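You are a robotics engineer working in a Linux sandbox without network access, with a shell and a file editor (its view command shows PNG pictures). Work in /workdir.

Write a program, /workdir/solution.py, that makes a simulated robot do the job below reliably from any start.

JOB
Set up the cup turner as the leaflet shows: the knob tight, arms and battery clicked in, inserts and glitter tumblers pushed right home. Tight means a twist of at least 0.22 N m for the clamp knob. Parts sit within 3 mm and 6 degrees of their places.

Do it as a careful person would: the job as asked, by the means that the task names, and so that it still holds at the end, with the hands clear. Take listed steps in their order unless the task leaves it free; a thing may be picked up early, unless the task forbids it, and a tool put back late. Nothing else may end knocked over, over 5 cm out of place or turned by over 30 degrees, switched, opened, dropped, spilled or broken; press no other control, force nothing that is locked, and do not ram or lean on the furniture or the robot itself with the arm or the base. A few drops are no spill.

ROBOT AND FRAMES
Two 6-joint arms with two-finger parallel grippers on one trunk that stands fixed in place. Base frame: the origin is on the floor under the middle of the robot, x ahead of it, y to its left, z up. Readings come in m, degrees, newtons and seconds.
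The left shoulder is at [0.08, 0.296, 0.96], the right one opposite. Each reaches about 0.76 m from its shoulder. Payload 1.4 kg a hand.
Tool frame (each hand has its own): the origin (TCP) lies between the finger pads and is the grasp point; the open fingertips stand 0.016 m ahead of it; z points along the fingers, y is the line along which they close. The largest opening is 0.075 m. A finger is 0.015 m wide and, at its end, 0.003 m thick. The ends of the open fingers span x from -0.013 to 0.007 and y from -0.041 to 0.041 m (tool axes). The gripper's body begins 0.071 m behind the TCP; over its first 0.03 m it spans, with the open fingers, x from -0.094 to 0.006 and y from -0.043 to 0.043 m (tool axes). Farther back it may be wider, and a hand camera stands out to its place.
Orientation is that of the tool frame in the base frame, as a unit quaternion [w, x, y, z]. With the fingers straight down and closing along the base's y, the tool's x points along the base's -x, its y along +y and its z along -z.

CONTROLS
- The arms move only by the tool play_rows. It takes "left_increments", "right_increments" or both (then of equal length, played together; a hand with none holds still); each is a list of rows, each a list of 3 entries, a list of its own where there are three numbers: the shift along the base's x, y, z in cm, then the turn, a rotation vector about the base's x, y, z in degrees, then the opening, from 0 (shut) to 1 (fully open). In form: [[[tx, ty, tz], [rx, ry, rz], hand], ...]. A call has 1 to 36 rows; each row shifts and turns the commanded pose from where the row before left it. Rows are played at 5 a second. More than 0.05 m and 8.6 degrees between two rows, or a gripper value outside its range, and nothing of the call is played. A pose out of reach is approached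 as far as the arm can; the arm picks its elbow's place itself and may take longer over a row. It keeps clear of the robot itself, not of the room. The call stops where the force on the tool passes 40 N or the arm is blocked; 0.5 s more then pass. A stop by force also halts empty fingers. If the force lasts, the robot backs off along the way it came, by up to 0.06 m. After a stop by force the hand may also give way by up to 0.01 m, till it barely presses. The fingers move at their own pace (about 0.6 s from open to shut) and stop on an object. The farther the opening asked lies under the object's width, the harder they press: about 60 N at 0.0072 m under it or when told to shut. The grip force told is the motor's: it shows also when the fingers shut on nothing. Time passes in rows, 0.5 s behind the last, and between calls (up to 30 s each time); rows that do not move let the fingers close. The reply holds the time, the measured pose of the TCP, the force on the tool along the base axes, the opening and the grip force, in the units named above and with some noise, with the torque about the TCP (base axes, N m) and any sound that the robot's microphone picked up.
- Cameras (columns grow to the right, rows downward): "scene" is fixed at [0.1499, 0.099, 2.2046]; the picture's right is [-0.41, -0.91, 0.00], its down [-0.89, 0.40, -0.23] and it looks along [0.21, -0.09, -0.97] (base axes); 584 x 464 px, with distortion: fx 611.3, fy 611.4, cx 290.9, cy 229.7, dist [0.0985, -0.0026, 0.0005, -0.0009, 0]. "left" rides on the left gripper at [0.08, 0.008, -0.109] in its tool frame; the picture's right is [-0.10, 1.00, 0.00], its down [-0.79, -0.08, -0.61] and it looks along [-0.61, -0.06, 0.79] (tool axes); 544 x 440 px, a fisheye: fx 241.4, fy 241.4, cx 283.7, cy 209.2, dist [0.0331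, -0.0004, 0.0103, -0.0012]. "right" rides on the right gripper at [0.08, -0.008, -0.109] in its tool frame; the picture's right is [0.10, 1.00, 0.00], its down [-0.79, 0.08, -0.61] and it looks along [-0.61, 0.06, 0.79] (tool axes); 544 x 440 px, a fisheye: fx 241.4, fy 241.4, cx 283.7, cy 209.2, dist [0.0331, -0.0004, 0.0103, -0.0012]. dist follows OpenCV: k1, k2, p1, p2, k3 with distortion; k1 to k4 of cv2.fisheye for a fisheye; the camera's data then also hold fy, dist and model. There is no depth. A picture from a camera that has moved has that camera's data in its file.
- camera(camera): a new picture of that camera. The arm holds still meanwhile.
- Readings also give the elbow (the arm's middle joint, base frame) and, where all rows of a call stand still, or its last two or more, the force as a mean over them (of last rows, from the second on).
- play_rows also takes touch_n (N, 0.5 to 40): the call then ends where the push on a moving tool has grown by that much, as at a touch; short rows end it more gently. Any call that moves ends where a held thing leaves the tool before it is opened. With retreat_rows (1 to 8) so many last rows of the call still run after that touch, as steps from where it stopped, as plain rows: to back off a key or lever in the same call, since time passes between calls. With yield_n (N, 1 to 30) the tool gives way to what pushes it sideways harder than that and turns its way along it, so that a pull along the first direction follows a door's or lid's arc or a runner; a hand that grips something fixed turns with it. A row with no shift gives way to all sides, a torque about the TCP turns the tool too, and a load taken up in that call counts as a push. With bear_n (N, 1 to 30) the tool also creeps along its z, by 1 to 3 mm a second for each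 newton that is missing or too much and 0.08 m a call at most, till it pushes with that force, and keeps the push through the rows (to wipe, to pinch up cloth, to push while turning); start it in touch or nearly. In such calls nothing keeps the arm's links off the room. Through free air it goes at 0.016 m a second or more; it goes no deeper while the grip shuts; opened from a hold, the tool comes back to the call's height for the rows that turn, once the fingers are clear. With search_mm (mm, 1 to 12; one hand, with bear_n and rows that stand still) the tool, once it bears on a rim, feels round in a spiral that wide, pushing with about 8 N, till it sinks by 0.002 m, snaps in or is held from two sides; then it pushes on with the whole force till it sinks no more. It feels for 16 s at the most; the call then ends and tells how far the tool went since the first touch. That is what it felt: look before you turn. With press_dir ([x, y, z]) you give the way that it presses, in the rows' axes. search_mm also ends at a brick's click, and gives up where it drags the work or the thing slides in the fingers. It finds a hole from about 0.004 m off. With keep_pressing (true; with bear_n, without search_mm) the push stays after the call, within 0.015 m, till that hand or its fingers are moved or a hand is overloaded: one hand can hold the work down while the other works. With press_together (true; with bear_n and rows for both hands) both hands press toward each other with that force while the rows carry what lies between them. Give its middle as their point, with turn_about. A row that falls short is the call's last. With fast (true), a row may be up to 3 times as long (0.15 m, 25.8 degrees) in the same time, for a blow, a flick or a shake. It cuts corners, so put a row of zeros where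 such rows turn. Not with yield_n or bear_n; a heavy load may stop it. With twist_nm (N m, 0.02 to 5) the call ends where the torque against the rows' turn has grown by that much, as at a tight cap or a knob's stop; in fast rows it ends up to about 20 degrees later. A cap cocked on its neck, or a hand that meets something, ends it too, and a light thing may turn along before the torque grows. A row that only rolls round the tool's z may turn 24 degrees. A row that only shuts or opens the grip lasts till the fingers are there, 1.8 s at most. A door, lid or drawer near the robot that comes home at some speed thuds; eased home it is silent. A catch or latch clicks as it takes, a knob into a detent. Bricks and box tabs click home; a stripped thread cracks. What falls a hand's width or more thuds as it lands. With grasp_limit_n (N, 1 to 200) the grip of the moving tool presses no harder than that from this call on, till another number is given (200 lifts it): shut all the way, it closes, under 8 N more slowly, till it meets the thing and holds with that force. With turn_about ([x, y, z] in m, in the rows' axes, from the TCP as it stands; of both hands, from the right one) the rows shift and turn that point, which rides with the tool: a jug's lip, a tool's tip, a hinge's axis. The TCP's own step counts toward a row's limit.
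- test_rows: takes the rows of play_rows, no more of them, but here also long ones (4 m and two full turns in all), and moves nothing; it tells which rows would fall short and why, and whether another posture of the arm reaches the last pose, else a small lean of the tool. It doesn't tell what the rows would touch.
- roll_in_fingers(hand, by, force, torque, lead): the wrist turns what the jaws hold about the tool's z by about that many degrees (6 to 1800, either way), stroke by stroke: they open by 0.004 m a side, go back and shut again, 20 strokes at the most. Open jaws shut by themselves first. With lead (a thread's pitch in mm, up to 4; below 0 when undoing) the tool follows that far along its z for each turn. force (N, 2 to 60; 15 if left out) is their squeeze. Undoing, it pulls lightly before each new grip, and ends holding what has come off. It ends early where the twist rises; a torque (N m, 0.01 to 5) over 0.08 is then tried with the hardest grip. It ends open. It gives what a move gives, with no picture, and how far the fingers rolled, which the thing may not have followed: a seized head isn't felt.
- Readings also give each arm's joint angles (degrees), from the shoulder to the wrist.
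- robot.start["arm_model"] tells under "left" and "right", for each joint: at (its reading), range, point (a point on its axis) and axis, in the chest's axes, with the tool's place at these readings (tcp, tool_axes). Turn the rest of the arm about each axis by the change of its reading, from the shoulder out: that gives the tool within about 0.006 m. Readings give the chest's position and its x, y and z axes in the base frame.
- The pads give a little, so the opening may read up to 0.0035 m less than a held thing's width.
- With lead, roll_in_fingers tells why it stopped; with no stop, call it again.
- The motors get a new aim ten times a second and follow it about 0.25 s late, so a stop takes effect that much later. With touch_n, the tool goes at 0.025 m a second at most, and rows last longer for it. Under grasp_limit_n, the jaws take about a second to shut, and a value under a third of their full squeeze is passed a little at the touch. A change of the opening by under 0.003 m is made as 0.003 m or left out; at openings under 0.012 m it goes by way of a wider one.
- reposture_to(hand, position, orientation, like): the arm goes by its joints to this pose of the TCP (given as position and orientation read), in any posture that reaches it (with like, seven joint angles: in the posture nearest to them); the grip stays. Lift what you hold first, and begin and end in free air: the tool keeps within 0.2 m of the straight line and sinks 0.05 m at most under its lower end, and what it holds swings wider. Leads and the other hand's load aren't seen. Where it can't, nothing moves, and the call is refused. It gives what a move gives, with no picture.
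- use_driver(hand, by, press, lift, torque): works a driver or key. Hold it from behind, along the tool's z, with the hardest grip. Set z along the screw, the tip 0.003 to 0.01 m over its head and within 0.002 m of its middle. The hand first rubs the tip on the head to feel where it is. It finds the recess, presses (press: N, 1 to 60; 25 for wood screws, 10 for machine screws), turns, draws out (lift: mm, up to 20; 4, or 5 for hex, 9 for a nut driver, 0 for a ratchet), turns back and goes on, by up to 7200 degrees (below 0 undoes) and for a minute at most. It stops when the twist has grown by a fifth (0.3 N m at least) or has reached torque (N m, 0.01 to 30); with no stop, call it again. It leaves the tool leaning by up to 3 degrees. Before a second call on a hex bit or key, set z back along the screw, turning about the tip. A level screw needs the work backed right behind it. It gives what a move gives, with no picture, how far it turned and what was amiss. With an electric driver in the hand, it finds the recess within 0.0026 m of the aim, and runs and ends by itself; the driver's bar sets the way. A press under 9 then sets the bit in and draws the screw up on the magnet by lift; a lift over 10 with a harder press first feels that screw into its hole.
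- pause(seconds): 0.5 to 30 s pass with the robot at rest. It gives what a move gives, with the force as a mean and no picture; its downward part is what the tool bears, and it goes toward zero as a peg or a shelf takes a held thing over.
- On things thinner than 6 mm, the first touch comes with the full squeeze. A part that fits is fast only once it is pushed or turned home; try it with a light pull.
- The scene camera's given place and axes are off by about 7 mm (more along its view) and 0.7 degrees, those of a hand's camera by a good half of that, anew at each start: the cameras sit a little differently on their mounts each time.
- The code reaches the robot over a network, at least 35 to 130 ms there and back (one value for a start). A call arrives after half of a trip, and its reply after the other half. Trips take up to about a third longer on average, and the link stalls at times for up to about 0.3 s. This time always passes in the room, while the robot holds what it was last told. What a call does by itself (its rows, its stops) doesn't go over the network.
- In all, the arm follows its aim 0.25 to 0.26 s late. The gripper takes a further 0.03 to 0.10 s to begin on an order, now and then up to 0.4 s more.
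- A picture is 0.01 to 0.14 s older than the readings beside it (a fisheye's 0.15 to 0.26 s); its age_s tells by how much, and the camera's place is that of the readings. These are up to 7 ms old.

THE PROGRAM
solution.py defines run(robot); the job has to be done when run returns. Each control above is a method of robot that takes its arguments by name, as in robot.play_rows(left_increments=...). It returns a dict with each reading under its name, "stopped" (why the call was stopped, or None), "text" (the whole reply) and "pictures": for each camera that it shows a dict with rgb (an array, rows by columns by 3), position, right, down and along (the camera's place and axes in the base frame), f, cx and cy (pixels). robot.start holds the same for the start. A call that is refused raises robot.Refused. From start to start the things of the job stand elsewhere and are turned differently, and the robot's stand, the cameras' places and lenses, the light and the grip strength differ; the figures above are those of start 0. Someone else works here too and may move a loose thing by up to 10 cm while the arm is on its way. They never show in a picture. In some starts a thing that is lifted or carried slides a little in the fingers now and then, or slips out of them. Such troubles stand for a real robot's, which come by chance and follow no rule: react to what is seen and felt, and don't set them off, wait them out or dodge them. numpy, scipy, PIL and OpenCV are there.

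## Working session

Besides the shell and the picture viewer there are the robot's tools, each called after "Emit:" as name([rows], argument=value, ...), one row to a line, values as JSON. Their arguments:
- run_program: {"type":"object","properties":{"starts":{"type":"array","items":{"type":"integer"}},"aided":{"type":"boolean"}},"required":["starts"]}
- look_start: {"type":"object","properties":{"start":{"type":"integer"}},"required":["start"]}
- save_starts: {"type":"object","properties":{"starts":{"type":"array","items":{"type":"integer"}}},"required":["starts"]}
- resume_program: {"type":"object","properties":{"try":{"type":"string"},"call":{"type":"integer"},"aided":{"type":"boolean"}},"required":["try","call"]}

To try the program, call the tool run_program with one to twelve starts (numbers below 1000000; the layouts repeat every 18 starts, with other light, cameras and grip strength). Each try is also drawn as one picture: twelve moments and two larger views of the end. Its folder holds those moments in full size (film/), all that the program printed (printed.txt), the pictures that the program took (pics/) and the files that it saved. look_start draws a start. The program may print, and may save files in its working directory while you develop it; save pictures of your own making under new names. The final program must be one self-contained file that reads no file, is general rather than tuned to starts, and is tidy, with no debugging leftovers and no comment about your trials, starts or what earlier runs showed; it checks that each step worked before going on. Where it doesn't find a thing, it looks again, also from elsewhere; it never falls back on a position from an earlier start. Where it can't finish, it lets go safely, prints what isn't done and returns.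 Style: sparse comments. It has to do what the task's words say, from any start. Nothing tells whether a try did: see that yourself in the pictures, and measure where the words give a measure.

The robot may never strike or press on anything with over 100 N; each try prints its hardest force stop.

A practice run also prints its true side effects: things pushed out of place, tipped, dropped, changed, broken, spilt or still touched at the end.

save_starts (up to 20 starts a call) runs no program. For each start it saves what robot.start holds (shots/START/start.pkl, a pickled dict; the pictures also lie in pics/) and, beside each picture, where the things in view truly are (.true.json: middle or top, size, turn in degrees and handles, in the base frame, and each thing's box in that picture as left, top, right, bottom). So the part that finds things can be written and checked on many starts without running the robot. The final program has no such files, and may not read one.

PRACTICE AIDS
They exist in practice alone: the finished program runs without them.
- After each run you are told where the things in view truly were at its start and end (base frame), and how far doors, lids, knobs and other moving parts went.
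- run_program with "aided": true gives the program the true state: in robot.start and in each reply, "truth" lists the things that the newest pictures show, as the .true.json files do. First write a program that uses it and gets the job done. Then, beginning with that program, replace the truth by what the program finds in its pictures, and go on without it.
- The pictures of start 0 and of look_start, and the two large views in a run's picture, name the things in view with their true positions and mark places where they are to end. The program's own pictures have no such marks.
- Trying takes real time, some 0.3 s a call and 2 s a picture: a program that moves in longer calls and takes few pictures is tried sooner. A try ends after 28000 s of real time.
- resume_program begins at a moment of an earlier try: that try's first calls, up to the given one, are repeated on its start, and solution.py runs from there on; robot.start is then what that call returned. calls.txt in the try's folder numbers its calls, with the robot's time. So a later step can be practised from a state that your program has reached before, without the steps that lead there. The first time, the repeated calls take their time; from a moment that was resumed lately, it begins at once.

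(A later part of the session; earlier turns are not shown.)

```bash
cd /workdir; sed -n 583,632p runs/039_start253/log.txt | cut -c1-200; echo; sed -n 1362,1490p runs/039_start265/log.txt | grep -v "^ look\|^   sought base" | cut -c1-200
```

```text
GRIP pan 57.3 of 58.0 [0.2 -0.2 0.4|0.1 0.1 0.2]
  #401 t676 play l 5  [315.  460.6 817. ] F [-0.3  0.4 -2.2] M [-0.02, -0.05, 0.02] w57.3 g51  
 look #402 left q0.65 corr [-0.3 -0.1 0.1|0.0 -0.0 0.0] board:144/0.72 base:31/0.34 rest:88/0.64 blue:19/0.47 insert:53/0.68 arm:28/0.69 cpu0.6
   held q0.41 moved [0.1 0.0 0.7|0.1 -1.0 -0.0] err [-2.6  2.6  0.2] y38.0 t0
  #404 t682 play l 15  [352.1 110.1 810.6] F [-2.8  1.7  0.2] M [0.02, -0.07, 0.01] w57.3 g51  
 look #405 left q0.56 corr [-0.3 0.5 0.8|0.0 0.1 -0.0] board:64/0.70 base:797/0.57 rest:55/0.36 rest:157/0.53 red:42/0.72 blue:83/0.51 motor:21/0.70 motor:44/0.63 battery:24/0.64 arm:78/0.50 arm:129/0
   sought base q0.57 moved [-0.3 -0.2 -0.2|0.0 -0.0 0.1] err [-4.3  2.5  1.1] y-91.0 t0
   held q0.39 moved [-0.8 -0.1 -0.6|-0.2 -1.0 -0.1] true(base) [-34.2  68.4  48. ] err [ 2.3  0.3 -2.5] t1
  #406 t684 play l 1  [351.5 109.9 813.2] F [-2.3  1.8  0.1] M [0.0, -0.06, 0.0] w57.3 g51  
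 look #407 left q0.57 corr [0.0 0.0 -0.1|-0.0 0.0 0.1] board:63/0.73 base:794/0.57 rest:63/0.33 rest:166/0.57 red:48/0.78 blue:94/0.57 motor:19/0.79 motor:49/0.56 battery:25/0.64 arm:84/0.51 arm:128/0
   sought base q0.57 moved [0.1 -0.1 -0.1|0.0 -0.0 -0.0] err [-4.2  2.3  1. ] y-91.0 t0
   held q0.38 moved [0.0 0.0 -0.0|-0.1 -0.0 0.1] true(base) [-35.2  68.4  50. ] err [ 2.3  0.3 -1.5] t2
  #408 t686 play l 1  [352.9 109.7 808. ] F [-3.1  2.8  0.3] M [0.0, -0.03, 0.03] w57.3 g51  
  #409 t687 play l 1  [352.9 109.2 805.5] F [-2.8  1.4  1.8] M [0.03, 0.01, -0.02] w57.3 g51  
  #410 t688 play l 1  [353.6 108.4 801.2] F [ 0.1 -0.6  2.1] M [0.03, 0.03, -0.03] w57.3 g51  
 look #411 left q0.55 corr [-0.1 -0.2 0.2|0.0 0.0 0.0] board:62/0.75 base:797/0.54 rest:63/0.29 rest:150/0.56 red:32/0.82 blue:84/0.59 motor:15/0.53 battery:24/0.62 arm:78/0.52 arm:129/0.51 cpu0.8
   sought base q0.54 moved [0.1 -0.1 0.0|0.0 -0.0 0.0] err [-4.2  2.3  1. ] y-91.0 t0
   held q0.36 moved [-0.1 0.1 0.1|0.1 0.0 -0.1] true(base) [-34.2  67.4  38. ] err [ 3.5 -0.1 -1.5] t2
  #412 t690 play l 1  [352.9 109.5 799.2] F [ 0.1 -0.9  1.4] M [0.04, -0.01, 0.04] w57.3 g51  
  #413 t691 play l 1  [351.7 109.  797.2] F [ 4.5 -3.9 -2.3] M [-0.02, 0.07, -0.07] w57.3 g51  
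  #414 t692 play l 1  [353.2 108.9 796.8] F [-2.6  1.7  0.6] M [0.02, 0.01, 0.0] w57.3 g51  
  #415 t693 play l 1  [352.9 109.6 795.1] F [-3.3  2.6  0.9] M [0.0, 0.01, -0.02] w57.3 g51  
LINED left drip pan [0.2 0.5 0.5|-0.1 -0.2 -0.2] t17/y0
  #416 t694 play l 1  [352.6 109.7 793.5] F [-0.2 -0.7  1.6] M [0.0, -0.01, 0.04] w57.3 g50  
    push 1.6/-0.2/2
  #417 t694 play l 1  [352.  109.7 791.7] F [-3.5  3.7  1.7] M [-0.02, 0.02, -0.02] w57.3 g51  
    push 3.3/-0.7/5
  #418 t695 play l 1  [352.5 109.7 791. ] F [-3.2  1.8  2.9] M [-0.03, 0.14, 0.04] w57.3 g51  
    push 4.0/1.0/5
  #419 t696 play l 1  [351.7 109.1 790.4] F [-2.5  2.6  6.4] M [-0.06, 0.25, -0.03] w57.3 g51  
    push 4.6/2.9/7
  #420 t697 play l 1  [351.8 109.4 790.2] F [ 3.4 -0.2  7.8] M [0.06, 0.34, -0.03] w57.3 g50  
    push 4.7/5.6/9
  #421 t698 play l 1  [351.3 109.  789.9] F [ 1.5 -0.6  8.1] M [0.04, 0.28, -0.05] w57.3 g51  
    push 5.0/8.2/8
  #422 t699 play l 3  [351.9 108.8 790.8] F [0.3 0.4 2. ] M [-0.01, 0.18, -0.03] w57.3 g51  
  hop False short 0.3
 look #423 left q0.56 corr [-0.4 0.4 -0.2|0.0 0.0 -0.2] board:53/0.73 base:764/0.54 rest:66/0.51 rest:141/0.56 red:31/0.73 blue:78/0.60 battery:26/0.59 arm:80/0.53 arm:126/0.51 cpu0.9
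   sought base q0.54 moved [-0.3 -0.4 0.1|0.0 -0.0 0.1] err [-4.5  1.9  1.1] y-91.0 t0
   held q0.42 moved [-0.8 0.2 0.3|-0.1 0.1 -0.3] true(base) [-34.2  68.4  28. ] err [ 1.8  0.2 -1.3] t2
SLID left drip pan travel 4.5 offsets 0.8 1.1 0.9 True
  #424 t701 play l 1  [352.1 108.9 790.1] F [ 1.2 -0.1  0.5] M [-0.02, 0.01, 0.01] w74.1 g0  
  #425 t703 play l 6  [352.9 108.5 839.3] F [-0.4  0.4 -2.6] M [-0.05, -0.03, 0.0] w74.1 g0  
 look #426 left q0.60 corr [0.2 0.1 0.3|-0.0 0.0 0.1] board:68/0.78 base:938/0.62 rest:74/0.25 rest:178/0.58 red:73/0.63 blue:118/0.67 insert:21/0.59 pan:305/0.65 motor:30/0.71 motor:100/0.72 battery:
   sought base q0.62 moved [0.2 0.1 0.1|0.0 -0.0 -0.2] err [-4.3  2.   1.2] y-91.0 t0
   sought pan q0.65 moved [-1.8 0.5 1.1|0.2 1.3 -0.0] true(base) [-34.2  68.4  27. ] err [ 0.4 -0.1 -0.1] t2
SITS left drip pan 0.65 offsets 1.0 2.3 1.3 True False
HOME left drip pan
TIME left drip pan 703.2
PLAN pan 5.4 [('right', 't19/y-1', '[-3.4 0.0 13.9|0.0 160.0 0.0]', 0.008)]

  #870 t1299 play l 1  [379.9 300.4 795.1] F [-0.1  0.1  1.4] M [-0.01, 0.05, 0.01] w72.5 g0  
  #871 t1300 play l 1  [379.8 300.6 793.8] F [ 0.2 -0.9  1.5] M [-0.01, 0.07, 0.03] w72.5 g0  
  #872 t1302 play l 1  [379.6 299.8 793.7] F [-3.2  0.2  1.3] M [-0.01, -0.02, -0.02] w57.0 g60  
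GRIP blue 57.0 of 56.2 [-0.0 -0.3 -0.1|0.1 0.0 0.2]
  #873 t1303 play l 5  [379.2 300.4 841.7] F [-0.1  0.2 -2.6] M [-0.02, -0.05, 0.0] w57.0 g60  
   held q0.59 moved [-0.4 0.2 -0.2|0.1 -0.1 0.1] err [-11.7   3.3   1.7] y-91.0 t90
  #876 t1306 play l 15  [374.2 222.  941. ] F [2.3 0.9 1.1] M [-0.01, 0.05, -0.03] w0.0 g46 stopped in row 6 (left hand): the held thing left the tool; the commanded pose is now the measured one {'hea
TROUBLE right tumbler the blue fell from the left hand
  #879 t1310 play l 10  [388.5  72.4 919.8] F [ 0.2 -0.6  1.6] M [0.02, 0.06, 0.05] w75.1 g0  
  relocate base 1 stayed 1.14 found 1.15 [0.1 -0.2 -0.5|0.1 0.1 0.0]
  #883 t1320 play l 10  [376.6 220.7 909.3] F [ 4.  -1.1 -0.5] M [-0.04, 0.06, -0.07] w75.1 g0  
  relocate blue 1 stayed -0.86 found 0.00 [0.0 0.0 0.0|0.0 0.0 -0.0]
  #887 t1326 play l 14  [393.1 234.  910.1] F [-2.6 -0.9 -0.8] M [0.03, -0.04, 0.05] w75.1 g0  
  relocate blue 2 stayed -0.84 found 0.00 [0.0 0.0 0.0|0.0 0.0 -0.0]
  #891 t1335 play l 26  [389.1 254.8 907.8] F [-1.  -0.4  0.5] M [0.01, 0.04, -0.08] w75.1 g0  
  relocate blue 3 stayed -0.91 found 0.00 [0.0 0.0 0.0|0.0 0.0 -0.0]
  #895 t1340 play l 8  [416.5 148.2 932. ] F [-2.4  2.7 -0.2] M [-0.04, 0.05, -0.04] w75.1 g0  
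  relocate blue 4 stayed -0.93 found 0.35 [280.3 -9.6 -38.5|1.1 0.0 113.3]
  #899 t1348 play l 19  [260.3 242.4 910. ] F [2.9 0.6 1.3] M [0.03, 0.03, 0.05] w75.1 g0  
  relocate blue 4 stayed -0.93 found 0.00 [0.0 0.0 0.0|0.0 0.0 -0.0]
  #903 t1354 play l 11  [368.8  20.  934.8] F [-3.7  6.1 -1.4] M [-0.06, 0.01, -0.1] w75.1 g0  
  relocate blue 4 stayed -0.92 found 0.00 [0.0 0.0 0.0|0.0 0.0 -0.0]
  #907 t1360 play l 13  [460.1 449.7 910.7] F [-4.2 -1.5 -2.1] M [0.03, -0.02, 0.01] w75.1 g0  
  relocate blue 4 stayed -0.83 found 0.00 [0.0 0.0 0.0|0.0 0.0 -0.0]
  #910 t1364 play l 7  [270.5 479.7 998.5] F [1.8 1.7 0.9] M [0.0, -0.07, -0.03] w75.1 g0  
  #913 t1369 play r 15  [264.4  23.  915.9] F [-1.4 -2.   0.6] M [-0.03, 0.02, 0.01] w74.7 g0  
  relocate blue 4 stayed -0.83 found 0.00 [0.0 0.0 0.0|0.0 0.0 -0.0]
  #916 t1375 play r 15  [ 270.3 -424.5  998.7] F [ 1.6 -1.6  1.3] M [0.05, 0.0, -0.02] w74.7 g0  
  #919 t1377 play l 6  [261.4 450.7 910.6] F [-1.9 -3.2 -2.9] M [0.05, 0.01, 0.09] w75.1 g0  
  relocate blue 4 stayed -0.81 found 0.35 [-162.4 477.0 -138.8|0.8 -19.1 -132.5]
  #922 t1382 play l 6  [269.8 479.3 997.8] F [-1.9 -1.8 -2.1] M [0.02, -0.04, -0.09] w75.1 g0  
  #925 t1385 play r 10  [ 453.3 -191.   913. ] F [-3.3 -1.5 -0.3] M [0.02, -0.01, 0.05] w74.7 g0  
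  relocate blue 4 stayed -0.88 found 0.00 [0.0 0.0 0.0|0.0 0.0 -0.0]
  #929 t1390 play r 7  [ 258.8 -191.6  913.4] F [2.7 0.8 1.9] M [0.0, 0.04, 0.0] w74.7 g0  
  relocate blue 4 stayed -0.78 found 0.00 [0.0 0.0 0.0|0.0 0.0 -0.0]
  #933 t1396 play r 10  [ 446.2 -399.5  912.5] F [ 0.2 -0.2  0.2] M [0.0, 0.04, 0.04] w74.7 g0  
  relocate blue 4 stayed -0.85 found 0.00 [0.0 0.0 0.0|0.0 0.0 -0.0]
  #937 t1401 play r 7  [ 247.  -407.3  911.9] F [ 3.3 -1.6  1.8] M [-0.04, 0.04, -0.06] w74.7 g0  
  relocate blue 4 stayed -0.82 found 0.40 [-172.4 -667.7 -59.1|0.5 87.1 2.1]
TROUBLE right tumbler the blue is nowhere to be seen
  #941 t1408 play r 13  [389.1 -23.5 925.1] F [-0.8 -0.7 -1.7] M [0.04, -0.01, 0.07] w74.7 g0  
  relocate base 1 stayed 1.17 found 1.23 [0.3 0.3 -0.7|-0.2 0.0 -0.1]
  #944 t1420 play r 13  [ 270.6 -424.6  997.8] F [ 0.7  0.  -2.3] M [0.02, -0.04, 0.02] w74.7 g0  
  #947 t1422 play l 9  [379.7 229.2 909.6] F [-3.3  0.9  0.4] M [-0.06, 0.0, 0.0] w75.1 g0  
  relocate blue 1 stayed -0.73 found 0.00 [0.0 0.0 0.0|0.0 0.0 -0.0]
  #951 t1428 play l 14  [381.3 208.6 908.4] F [-2.1  0.9 -0.4] M [-0.06, 0.02, -0.03] w75.1 g0  
  relocate blue 2 stayed -0.87 found 0.00 [0.0 0.0 0.0|0.0 0.0 -0.0]
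  #955 t1436 play l 22  [393.7 234.5 910.3] F [-2.  -0.5 -1. ] M [0.04, -0.01, 0.04] w75.1 g0  
  relocate blue 3 stayed -0.90 found 0.00 [0.0 0.0 0.0|0.0 0.0 -0.0]
  #959 t1446 play l 26  [465.3 261.  907.5] F [2.8 0.1 0.8] M [0.01, 0.04, -0.07] w75.1 g0  
  relocate blue 4 stayed -0.92 found 0.35 [256.7 22.5 -38.7|-0.3 5.8 -113.2]
  #963 t1452 play l 10  [252.3 222.  908.7] F [ 2.2 -0.7  1.1] M [-0.02, 0.01, 0.04] w75.1 g0  
  relocate blue 4 stayed -0.87 found 0.27 [-225.6 -15.7 -64.3|1.2 -4.4 52.9]
  #967 t1458 play l 9  [450.2  12.  909.8] F [-7.9  7.1 -1.4] M [-0.01, 0.03, -0.02] w75.1 g0  
  relocate blue 4 stayed -0.85 found 0.00 [0.0 0.0 0.0|0.0 0.0 -0.0]
  #971 t1465 play l 13  [459.5 448.9 909.4] F [4.7 1.5 1.2] M [0.05, 0.04, 0.07] w75.1 g0  
  relocate blue 4 stayed -0.87 found 0.00 [0.0 0.0 0.0|0.0 0.0 -0.0]
  #974 t1470 play l 7  [271.  478.  997.2] F [4.3 2.2 3.7] M [0.03, 0.06, 0.01] w75.1 g0  
  #977 t1474 play r 15  [257.3  23.3 918.1] F [1.1 1.1 0.7] M [-0.02, 0.07, 0.0] w74.7 g0  
  relocate blue 4 stayed -0.83 found 0.81 [-183.0 -309.4 -40.7|0.6 87.1 2.3]
PLAN blue 6.6 [('left', 't49/y-2', '[-22.7 1.7 6.2|-7.9 129.1 -17.0]', 0.008)]
  #980 t1482 play r 15  [ 271.8 -425.   998.8] F [ 2.9 -0.6  1.4] M [0.0, 0.01, -0.05] w74.7 g0  
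  #982 t1487 play l 18  [205.  -85.1 878. ] F [-3.7  3.8  0.7] M [-0.02, -0.06, -0.03] w72.2 g0  
   sought blue q0.11 moved [0.0 0.0 0.0|0.0 0.0 0.0] err [-203.1 -172.3  -20. ] y-92.0 t90
  relocate blue 1 stayed -0.12 found 0.00 [0.0 0.0 0.0|0.0 0.0 0.0]
  #986 t1492 play l 10  [184.2 -84.9 912.3] F [ 2.8 -7.3  0.5] M [-0.03, 0.07, -0.06] w75.1 g0  
  relocate blue 2 stayed -0.58 found 0.00 [0.0 0.0 0.0|0.0 0.0 0.0]
  #989 t1499 play l 18  [271.1 479.2 997.4] F [2.2 1.7 0.6] M [0.03, -0.02, 0.09] w75.1 g0  
  #992 t1503 play r 12  [197.6 -83.7 915.8] F [1.5 2.4 0.7] M [0.02, 0.02, 0.06] w74.7 g0  
  relocate blue 3 stayed -0.78 found 0.00 [0.0 0.0 0.0|0.0 0.0 0.0]
  #995 t1509 play r 12  [ 270.  -425.4  998.8] F [-0.6  1.  -2.7] M [-0.09, -0.01, -0.04] w74.7 g0  
  #998 t1513 play l 16  [202.    6.6 939.4] F [ 1.6 -2.9  0.5] M [0.03, 0.03, -0.02] w75.1 g0  
  relocate blue 4 stayed -0.77 found 0.00 [0.0 0.0 0.0|0.0 0.0 0.0]
  #1001 t1520 play l 16  [270.  478.4 998.6] F [-2.8 -2.1 -2.4] M [-0.03, -0.06, -0.03] w75.1 g0  
  #1004 t1524 play r 14  [ 265.1 -192.7  911.9] F [2.8 0.2 0.9] M [0.03, 0.04, 0.0] w74.7 g0  
  relocate blue 4 stayed -0.89 found 0.00 [0.0 0.0 0.0|0.0 0.0 0.0]
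  #1008 t1531 play r 14  [248.1  33.4 916.7] F [-1.6 -3.3 -0.9] M [0.01, 0.0, 0.05] w74.7 g0  
  relocate blue 4 stayed -0.90 found 0.00 [0.0 0.0 0.0|0.0 0.0 0.0]
  #1012 t1537 play r 9  [ 448.9 -178.   914.1] F [-6.4 -3.8 -0.5] M [0.04, -0.02, 0.08] w74.7 g0  
  relocate blue 4 stayed -0.85 found 0.00 [0.0 0.0 0.0|0.0 0.0 0.0]
  #1016 t1542 play r 7  [433.9  28.9 964.4] F [-6.2 -5.6 -4.9] M [0.01, -0.01, -0.01] w74.7 g0  
  relocate blue 4 stayed -0.87 found 0.00 [0.0 0.0 0.0|0.0 0.0 0.0]
  #1020 t1549 play r 15  [ 243.4 -400.2  911. ] F [ 2.7 -1.1  2. ] M [0.0, 0.04, -0.04] w74.7 g0  
  relocate blue 4 stayed -0.94 found 1.06 [45.8 -319.1 -72.5|1.7 31.3 -30.2]
TROUBLE right tumbler there is no way to take the blue
  #1024 t1558 play r 13  [387.8 -22.3 925.3] F [-3.9 -3.9 -1.3] M [-0.04, 0.02, 0.06] w74.7 g0  
  relocate base 1 stayed 1.12 found 1.24 [0.2 0.3 -0.8|-0.2 0.0 -0.0]
TROUBLE right tumbler there is no way to take the blue
SKIP right tumbler
  #1028 t1568 play r 1  [389.9 -22.3 924.6] F [-3.2 -1.3 -0.8] M [-0.03, -0.01, -0.02] w74.7 g0  
```

```bash
cd /workdir; ls runs/039_start265 | grep -v "^v0\|^v1" ; cat runs/039_start265/printed.txt | tail -12; sed -n 1369p runs/039_start265/log.txt; grep -c "fell from" runs/03[0-9]_start*/log.txt | grep -v ":0"
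```

```text
calls.txt
film
film.png
log.txt
pics
printed.txt
solution.py
clamp knob: the clamp knob didn't go in
right tumbler: the blue fell from the left hand
right tumbler: the blue is nowhere to be seen
right tumbler: there is no way to take the blue
right tumbler: there is no way to take the blue
Not done: right tumbler
  #876 t1306 play l 15  [374.2 222.  941. ] F [2.3 0.9 1.1] M [-0.01, 0.05, -0.03] w0.0 g46 stopped in row 6 (left hand): the held thing left the tool; the commanded pose is now the measured one {'heard': 'thud'}
runs/033_start251/log.txt:2
runs/039_start265/log.txt:1
runs/039_start267/log.txt:1
runs/039_start268/log.txt:2
```

View /workdir/runs/039_start265/film.png

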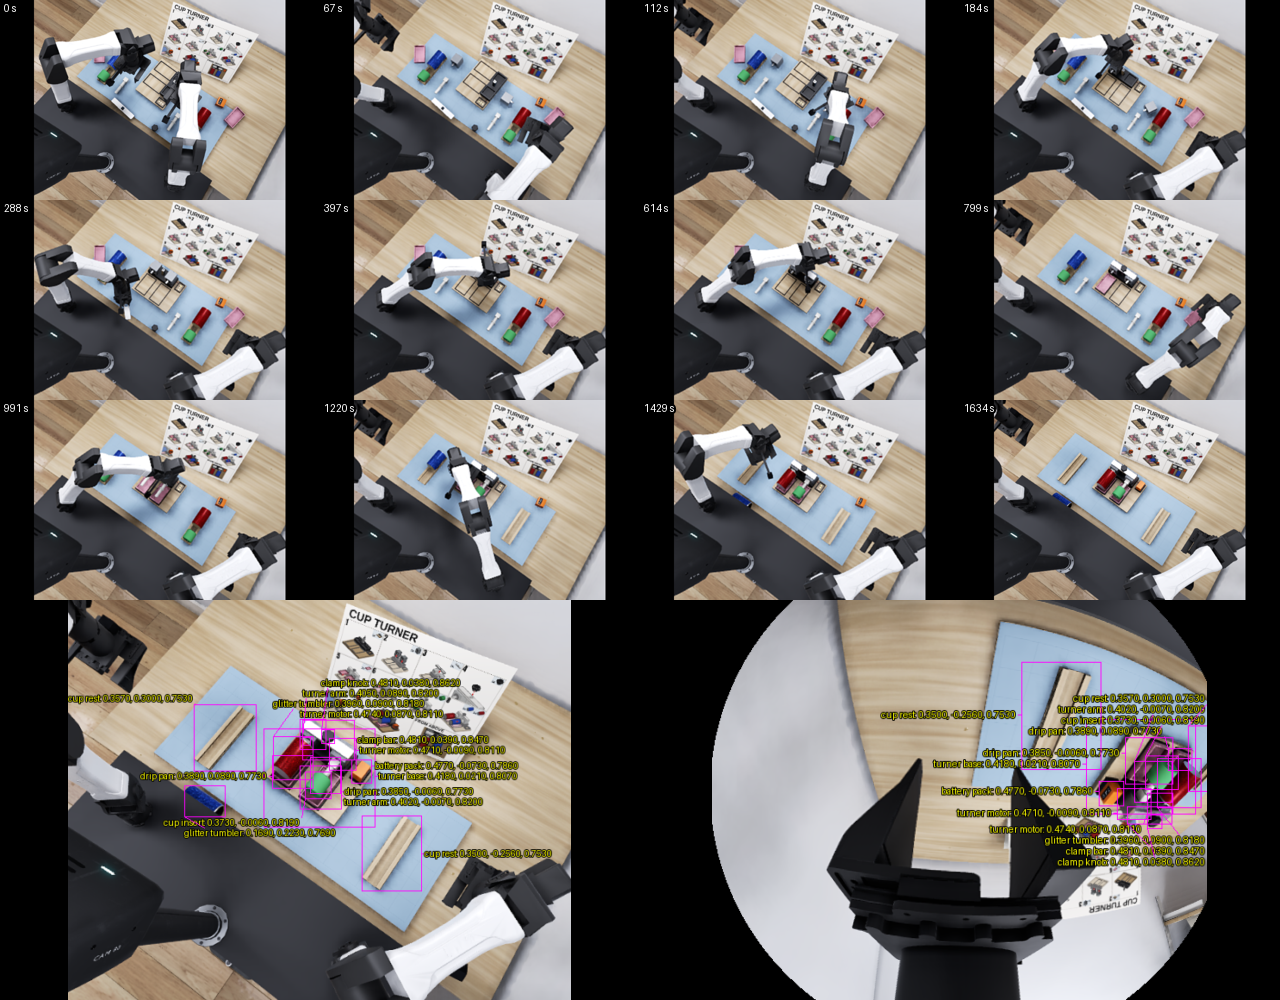

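```bash
cd /workdir; for f in runs/033_start251 runs/039_start267 runs/039_start268; do grep -B2 -A0 "fell from" $f/log.txt | cut -c1-170; done; grep -n "^PLAN\|^TROUBLE" runs/039_start26[78]/log.txt | grep -A2 "fell" | cut -c1-200
```

```text
GRIP bar 27.3 of 27.4 [0.3 -0.6 -0.1|0.1 -0.2 0.1]
  #37 t82 play r 5  [371.2  45.7 816.2] F [ 0.7  2.8 -1.3] M [-0.01, -0.01, 0.02] w0.0 g42 stopped in row 5 (right hand): the held thing left the tool; the commanded pose
TROUBLE left motor the bar fell from the right hand
--
GRIP red 57.0 of 56.2 [0.6 -0.2 0.2|-0.1 0.2 0.1]
  #727 t1172 play r 5  [ 519.1 -305.4  843.3] F [-4.5  0.  -1. ] M [-0.04, -0.05, -0.01] w0.0 g42 stopped in row 5 (right hand): the held thing left the tool; the command
TROUBLE left tumbler the red fell from the right hand
   held q0.12 moved [0.3 0.2 -0.2|0.3 -0.1 -0.4] true(base) [52.2 69.1 63. ] err [ 2.6  1.2 61.6] t90
  #44 t91 play l 4  [496.6 116.7 891.3] F [2.  0.  0.1] M [-0.01, -0.03, -0.01] w0.0 g44 stopped in row 1 (left hand): the held thing left the tool; the commanded pose is
TROUBLE left motor the motor fell from the left hand
   held q0.35 moved [0.2 0.1 1.2|0.1 -0.5 0.0] err [-0.5  4.7  0.4] y-25.0 t0
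  #440 t680 play r 16  [386.9  17.1 885.5] F [-1.1 -0.3  1.2] M [-0.02, 0.0, 0.01] w0.0 g44 stopped in row 12 (right hand): the held thing left the tool; the commanded po
TROUBLE right drip pan the pan fell from the right hand
--
   held q0.04 moved [0.6 0.3 0.3|0.1 -0.2 0.1] err [ 4.   5.2 30.1] y147.0 t90
  #1049 t1540 play r 1  [ 368.5 -288.2  800.1] F [ 0.5  0.1 -0.9] M [0.0, 0.0, 0.03] w0.0 g39 stopped in row 1 (right hand): the held thing left the tool; the commanded p
TROUBLE battery the battery fell from the right hand
runs/039_start267/log.txt:42:TROUBLE left motor the motor fell from the left hand
runs/039_start267/log.txt:52:PLAN motor 6.6 [('left', 't29/y1', '[-5.0 0.0 30.7|0.0 150.0 0.0]', 0.003)]
runs/039_start267/log.txt:57:PLAN motor 5.6 [('left', 't19/y1', '[-3.4 0.0 21.4|0.0 160.0 0.0]', 0.008)]
--
runs/039_start268/log.txt:644:TROUBLE right drip pan the pan fell from the right hand
runs/039_start268/log.txt:654:PLAN pan 7.9 [('left', 't29/y-89', '[-51.0 5.0 14.7|110.4 110.4 -29.6]', 0.008)]
runs/039_start268/log.txt:660:PLAN pan 6.1 [('right', 't19/y0', '[-3.4 0.0 13.9|0.0 160.0 0.0]', 0.003)]
--
runs/039_start268/log.txt:1644:TROUBLE battery the battery fell from the right hand
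runs/039_start268/log.txt:1654:PLAN battery 6.4 [('right', 't50/y90', '[0.0 -11.7 13.4|-97.5 97.5 45.5]', 0.008)]
```

```bash
cd /workdir; grep -h "^SITS.*pan" runs/03[6-9]_start*/log.txt | awk '{print $5,$7,$8,$9}' | tr '\n' ';'; echo; grep -h "^SITS.*\(insert\|tumbler\)" runs/039_start*/log.txt | awk '{print substr($3,1,1),$4,$6,$7,$8,$10}' | tr '\n' ';'; echo;  grep -h "^DRAG" runs/039_start*/log.txt | head -30; grep -h "^TRUTH end" runs/039_start*/log.txt | tr ';' '\n' | grep "insert\|tumbler" | awk '{$1=$1};1' | sed 's/ y[-0-9]*//' | sort | uniq -c | sort -rn | head -40
```

```text
0.65 -0.7 0.5 0.9;0.48 1.6 0.9 1.1;0.65 1.0 2.3 1.3;0.59 1.8 0.9 1.9;0.57 2.0 0.6 2.1;0.52 2.8 1.1 1.9;0.53 2.3 1.4 1.2;0.63 -0.2 0.5 1.2;0.58 2.3 0.7 2.0;0.52 2.6 0.7 1.4;0.55 2.5 0.4 2.2;0.54 0.6 1.3 1.6;0.62 -0.7 0.8 0.8;0.56 1.8 0.4 2.1;0.53 2.3 0.4 2.1;0.54 2.4 1.2 1.4;0.51 2.6 1.5 0.7;0.56 0.1 0.2 0.6;0.50 2.4 0.5 2.5;0.44 5.3 2.1 1.3;0.46 6.0 2.4 1.8;0.53 2.4 1.2 0.5;0.58 1.6 0.5 2.5;0.57 2.4 0.4 2.1;
i 0.53 -0.4 0.3 0.5 False;i 0.44 -0.5 0.4 0.4 False;t 0.60 0.5 0.3 1.0 False;t 0.54 0.4 0.5 0.5 False;i 0.37 0.3 0.3 0.2 False;i 0.46 0.1 0.3 0.2 False;t 0.61 2.7 0.3 0.3 False;t 0.52 0.1 0.5 0.2 True;t 0.58 1.6 0.5 0.9 False;t 0.49 0.5 0.1 0.1 True;t 0.49 0.5 0.3 0.4 True;t 0.44 0.6 0.1 0.2 True;i 0.47 0.2 0.3 0.3 False;i 0.41 -0.1 0.4 0.3 False;t 0.59 2.1 0.4 1.4 False;t 0.49 0.6 0.4 0.2 True;t 0.53 3.5 0.7 0.1 False;t 0.41 0.4 0.3 0.3 True;t 0.50 0.7 0.5 0.3 True;t 0.38 0.5 0.1 0.3 True;i 0.44 1.6 0.5 0.2 False;i 0.62 -0.4 0.5 0.4 True;i 0.45 -0.2 0.3 0.3 False;t 0.52 4.5 0.3 0.3 False;t 0.28 1.2 2.5 1.1 False;t 0.50 2.7 1.2 1.0 False;t 0.36 -2.6 0.7 1.0 True;i 0.47 0.5 0.5 0.2 False;i 0.37 0.8 0.2 0.2 False;t 0.52 1.9 0.2 0.5 False;t 0.55 -1.1 0.2 0.6 True;t 0.52 0.6 0.4 0.7 False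;i 0.51 -0.1 0.3 0.5 False;i 0.46 0.5 0.5 0.2 False;t 0.56 -0.0 0.4 0.5 False;t 0.59 0.3 0.4 0.7 False;t 0.45 1.0 0.4 0.9 False;t 0.53 0.5 0.2 0.1 False;i 0.44 0.1 0.3 0.3 False;i 0.47 0.7 0.4 0.3 False;t 0.51 3.3 0.5 0.1 False;t 0.43 0.1 0.3 0.4 True;t 0.51 2.6 0.4 0.6 False;t 0.49 -0.4 0.5 0.3 True;t 0.29 1.6 0.7 1.9 True;t 0.45 0.7 0.2 0.3 True;i 0.39 1.2 0.4 0.2 False;i 0.37 -0.2 0.3 0.2 False;t 0.59 2.2 0.5 0.4 False;t 0.54 -0.7 0.5 0.3 True;i 0.37 1.6 0.3 0.5 False;i 0.48 1.7 0.4 0.2 False;i 0.56 -0.6 0.5 0.2 True;i 0.46 -0.4 0.3 0.5 False;t 0.58 3.5 0.4 0.3 False;t 0.44 -0.6 0.2 0.1 True;t 0.54 0.4 0.2 1.0 False;t 0.50 1.3 0.2 0.4 True;t 0.45 0.3 0.1 0.3 False;i 0.47 0.8 0.3 0.5 False;i 0.39 0.3 0.2 0.2 False;t 0.51 1.6 0.2 0.1 False;t 0.41 -1.0 0.4 0.2 True;t 0.48 2.0 0.3 0.7 False;t 0.40 -0.2 0.3 0.4 True;t 0.42 1.0 0.2 0.8 True;t 0.51 1.0 0.2 0.2 True;i 0.59 0.2 0.3 0.6 False;i 0.50 1.1 0.4 0.4 False;t 0.57 3.4 0.5 0.3 False;t 0.49 0.3 0.4 0.1 True;t 0.62 -0.3 0.5 0.9 False;t 0.46 0.9 0.2 0.5 True;t 0.49 0.0 0.2 0.4 False;
DRAG left t29/y1 13 [-80.0 -10.0 0.0|0.0 0.1 -0.0]
DRAGGED [-77.7 -7.9 -0.9|0.1 -0.1 0.9]
DRAG right t39/y0 16 [-100.0 30.0 0.0|-0.0 0.1 0.0]
DRAGGED [-97.1 27.2 -0.2|0.1 0.1 -0.0]
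DRAG left t29/y-3 6 [-10.0 30.0 0.0|-0.1 0.1 0.0]
DRAGGED [-13.7 29.7 -0.9|0.1 -0.2 1.0]
DRAG right t30/y-3 28 [40.0 -0.0 0.0|0.0 -0.2 -0.0]
DRAGGED [41.6 -0.1 0.2|-0.0 -0.0 -0.8]
DRAG left t29/y0 12 [-70.0 20.0 0.0|-0.1 0.2 0.0]
DRAGGED [-49.5 20.3 -1.0|0.1 0.0 0.5]
DRAG right t39/y1 15 [-90.0 30.0 0.0|0.1 0.1 -0.0]
DRAGGED [-89.7 25.0 -0.3|0.1 0.2 -0.1]
      6 tumbler [-24. 68. 70.] t90
      3 tumbler [-24. -28. 70.] t90
      2 tumbler [-25. -27. 70.] t90
      1 tumbler [-27. -28. 68.] t93
      1 tumbler [-256. 193. 21.] t90
      1 tumbler [-25. 69. 70.] t90
      1 tumbler [-25. 68. 70.] t90
      1 tumbler [-25. 67. 71.] t90
      1 tumbler [-25. 67. 70.] t90
      1 tumbler [-25. -29. 70.] t90
      1 tumbler [-25. -28. 70.] t90
      1 tumbler [-24. -27. 70.] t90
      1 tumbler [ 43. 248. 35.] t90
      1 tumbler [ 33. -308. 35.] t90
      1 insert [-68. 250. 30.] t90
      1 insert [-44. -29. 71.] t90
      1 insert [ -78. -306. 30.] t90
```

```bash
cd /workdir; sed -n 100,138p dev/p1_models.py; cat tmp/dry.py; cat dev/load.py
```

```text
        for a, b, c in solid.corners[ConvexHull(solid.corners).simplices]:
            n = int(max(norm(b - a), norm(c - a), norm(c - b)) / (step * MM)) + 1
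            u, v = (g.ravel()[:, None] / n for g in np.mgrid[:n + 1, :n + 1])
            points.append((a + u * (b - a) + v * (c - a))[(u + v)[:, 0] < 1 + 1e-9])
    points = np.vstack([s.corners for s in solids] + points)
    return points[np.unique(np.floor(points / (0.8 * step * MM)), axis=0, return_index=True)[1]]


FINGER_SKIN = {s: np.vstack([skin(finger_solids(s, False)[:1], 6), skin(finger_solids(s, False)[1:], 11)]) for s in (1, -1)}
BODY_SKIN = np.vstack([skin([block((-95, 8), (-45, 45), (-100, -56))], 13), skin(SHAPES["wrist"].solids, 18)])
SKINS = {kind: skin(SHAPES[kind].solids, 8) for kind in
         ("base", "motor", "bar", "knob", "pan", "arm", "insert", "red", "blue", "battery", "rest")}


def patches(shape, count):
    """Equal patches of the open surface: their middles, normals (as long as the area) and materials."""
    rng = np.random.default_rng(0)
    hulls = [ConvexHull(solid.corners) for solid in shape.solids]
    triangles = np.vstack([hull.points[hull.simplices] for hull in hulls])
    normals = np.vstack([hull.equations[:, :3] for hull in hulls])
    materials = np.repeat(shape.materials, [len(hull.simplices) for hull in hulls])
    areas = norm(np.cross(triangles[:, 1] - triangles[:, 0], triangles[:, 2] - triangles[:, 0]), axis=1) / 2
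    k = np.searchsorted(np.cumsum(areas), (np.arange(8 * count) + 0.5) / (8 * count) * areas.sum())
    points = np.einsum("nc,ncx->nx", rng.dirichlet((1, 1, 1), len(k)), triangles[k])
    bare = np.nonzero(shape.distance(points + 0.05 * MM * normals[k]) > 0)[0]
    pick = bare[np.linspace(0, len(bare) - 1, count).astype(int)]
    return points[pick], normals[k[pick]] * areas.sum() * len(bare) / len(k) / count, materials[k[pick]]


PATCHES = {kind: patches(SHAPES[kind], 900 if kind == "base" else 400) for kind in SKINS}


def finger_skin(width):
    return np.vstack([FINGER_SKIN[s] + s * width / 2 * EY for s in (1, -1)])


def gripper_parts(T, width, parent=None):
    return [new_part(kind, T @ pose(side * width / 2 * EY), parent)
            for kind, side in (("finger+", 1), ("finger-", -1), ("palm", 0))]
exec(open('/workdir/dev/load.py').read())
last=[]
def LOG(*a):last[:]=a
def P6(T):return ''
pl=None
for i in list(map(int,sys.argv[1:])) or range(18):
    w=fake_world(i);t0=time.time();out=[]
    if pl is None:pl=Planner(w)
    pl.world=w
    for it in range(12):
        path,off=plan_base(w)
        if not path:break
        if off:
            ghosts=[new_part('base',T) for T in path[::4]+path[-1:]]
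            try:m=pl.next_move(off[0],pl.rated(off[0],pl.stops(off[0],ghosts,True,24),[p for s in seats(ghosts[-1]) if s.kind==off[0].kind for p in s.places()]));off[0].T=m.place.T;out.append('clear %s %s %s'%(off[0].kind,last[2],(apply(inv(w.board.T),m.place.T[:3,3])*1e3).round()))
            except Trouble as e:out.append(str(e));break
        else:
            m,p=plan_drag(pl,path);w.base.T=p[-1];L=inv(w.board.T)@p[-1];out.append('drag %s %s %d/%d (%.0f,%.0f,%.0f)'%(m.hand.side[0],describe(p[-1]@m.grasp),len(p),len(path),L[0,3]*1e3,L[1,3]*1e3,heading(L[:3,0])))
    print(i,w.base.T[:2,3].round(2),'u%.1f'%unhandiness(w,w.base.T[None,:3,3])[0],'; '.join(out));out=[]
    for seat in seats(w.base):
        c=[p for p in w.parts if p.kind==seat.kind and p.parent is None]
        part=min(c,key=lambda p:-(inv(w.board.T)@p.T)[1,3]*np.sign(seat.local[1,3]))
        try:
            m=pl.next_move(part,seat.places())
            if not m:
                by=plan_nudge(pl,part)[3];part.T=moved(part.T,by*(1,1,0));out.append('NUDGE');m=pl.next_move(part,seat.places())
            if not m:raise Trouble()
            mv=last[3];cost=float(last[2])
            out.append('%s %s %s %.0f'%(seat.kind[:3],''.join(m[0][0] for m in mv),mv[-1][1].split('/')[0],cost-5*len(mv)))
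        except Trouble:out.append(seat.kind.upper()+' FAIL')
        part.parent=w.base;part.local=seat.local;seat.part=part
        try:
            if seat.kind=='knob':h,g,sp=plan_turning(w,seat.T@shift(z=7.5)@turn(EZ,i*7));out[-1]+=' T(%s %s %d)'%(h.side[0],describe(g),sp)
            if seat.kind in AXLE:
                t1=time.time();h,T,H=plan_press(w,seat,apply(part.T,(part.shape.corners[:,0].min(),0,0))+0.014*EZ*(seat.kind=='insert'),0.003);out[-1]+=' P(%s %s %s %d)'%(h.side[0],describe(T),describe(H),apply(inv(w.base.T)@H,(0,0,.016))[1]*1e3-seat.local[1,3]*1e3)
            if seat.kind=='battery':h,T=plan_top_press(w,part,apply(part.T,(0,0,.021)));out[-1]+=' P(%s %s)'%(h.side[0],describe(T))
        except Trouble as e:out[-1]+=' PFAIL'
    print('    ','|'.join(out),'%.0fs'%(time.time()-t0),flush=True)
import os,glob
os.environ['OMP_NUM_THREADS']='1';os.environ['OPENBLAS_NUM_THREADS']='1'
for _f in sorted(glob.glob("/workdir/dev/p[0-9]*.py"))+["/workdir/dev/truth.py","/workdir/dev/dbg.py"]:
    exec(compile(open(_f).read(),_f,'exec'))
```

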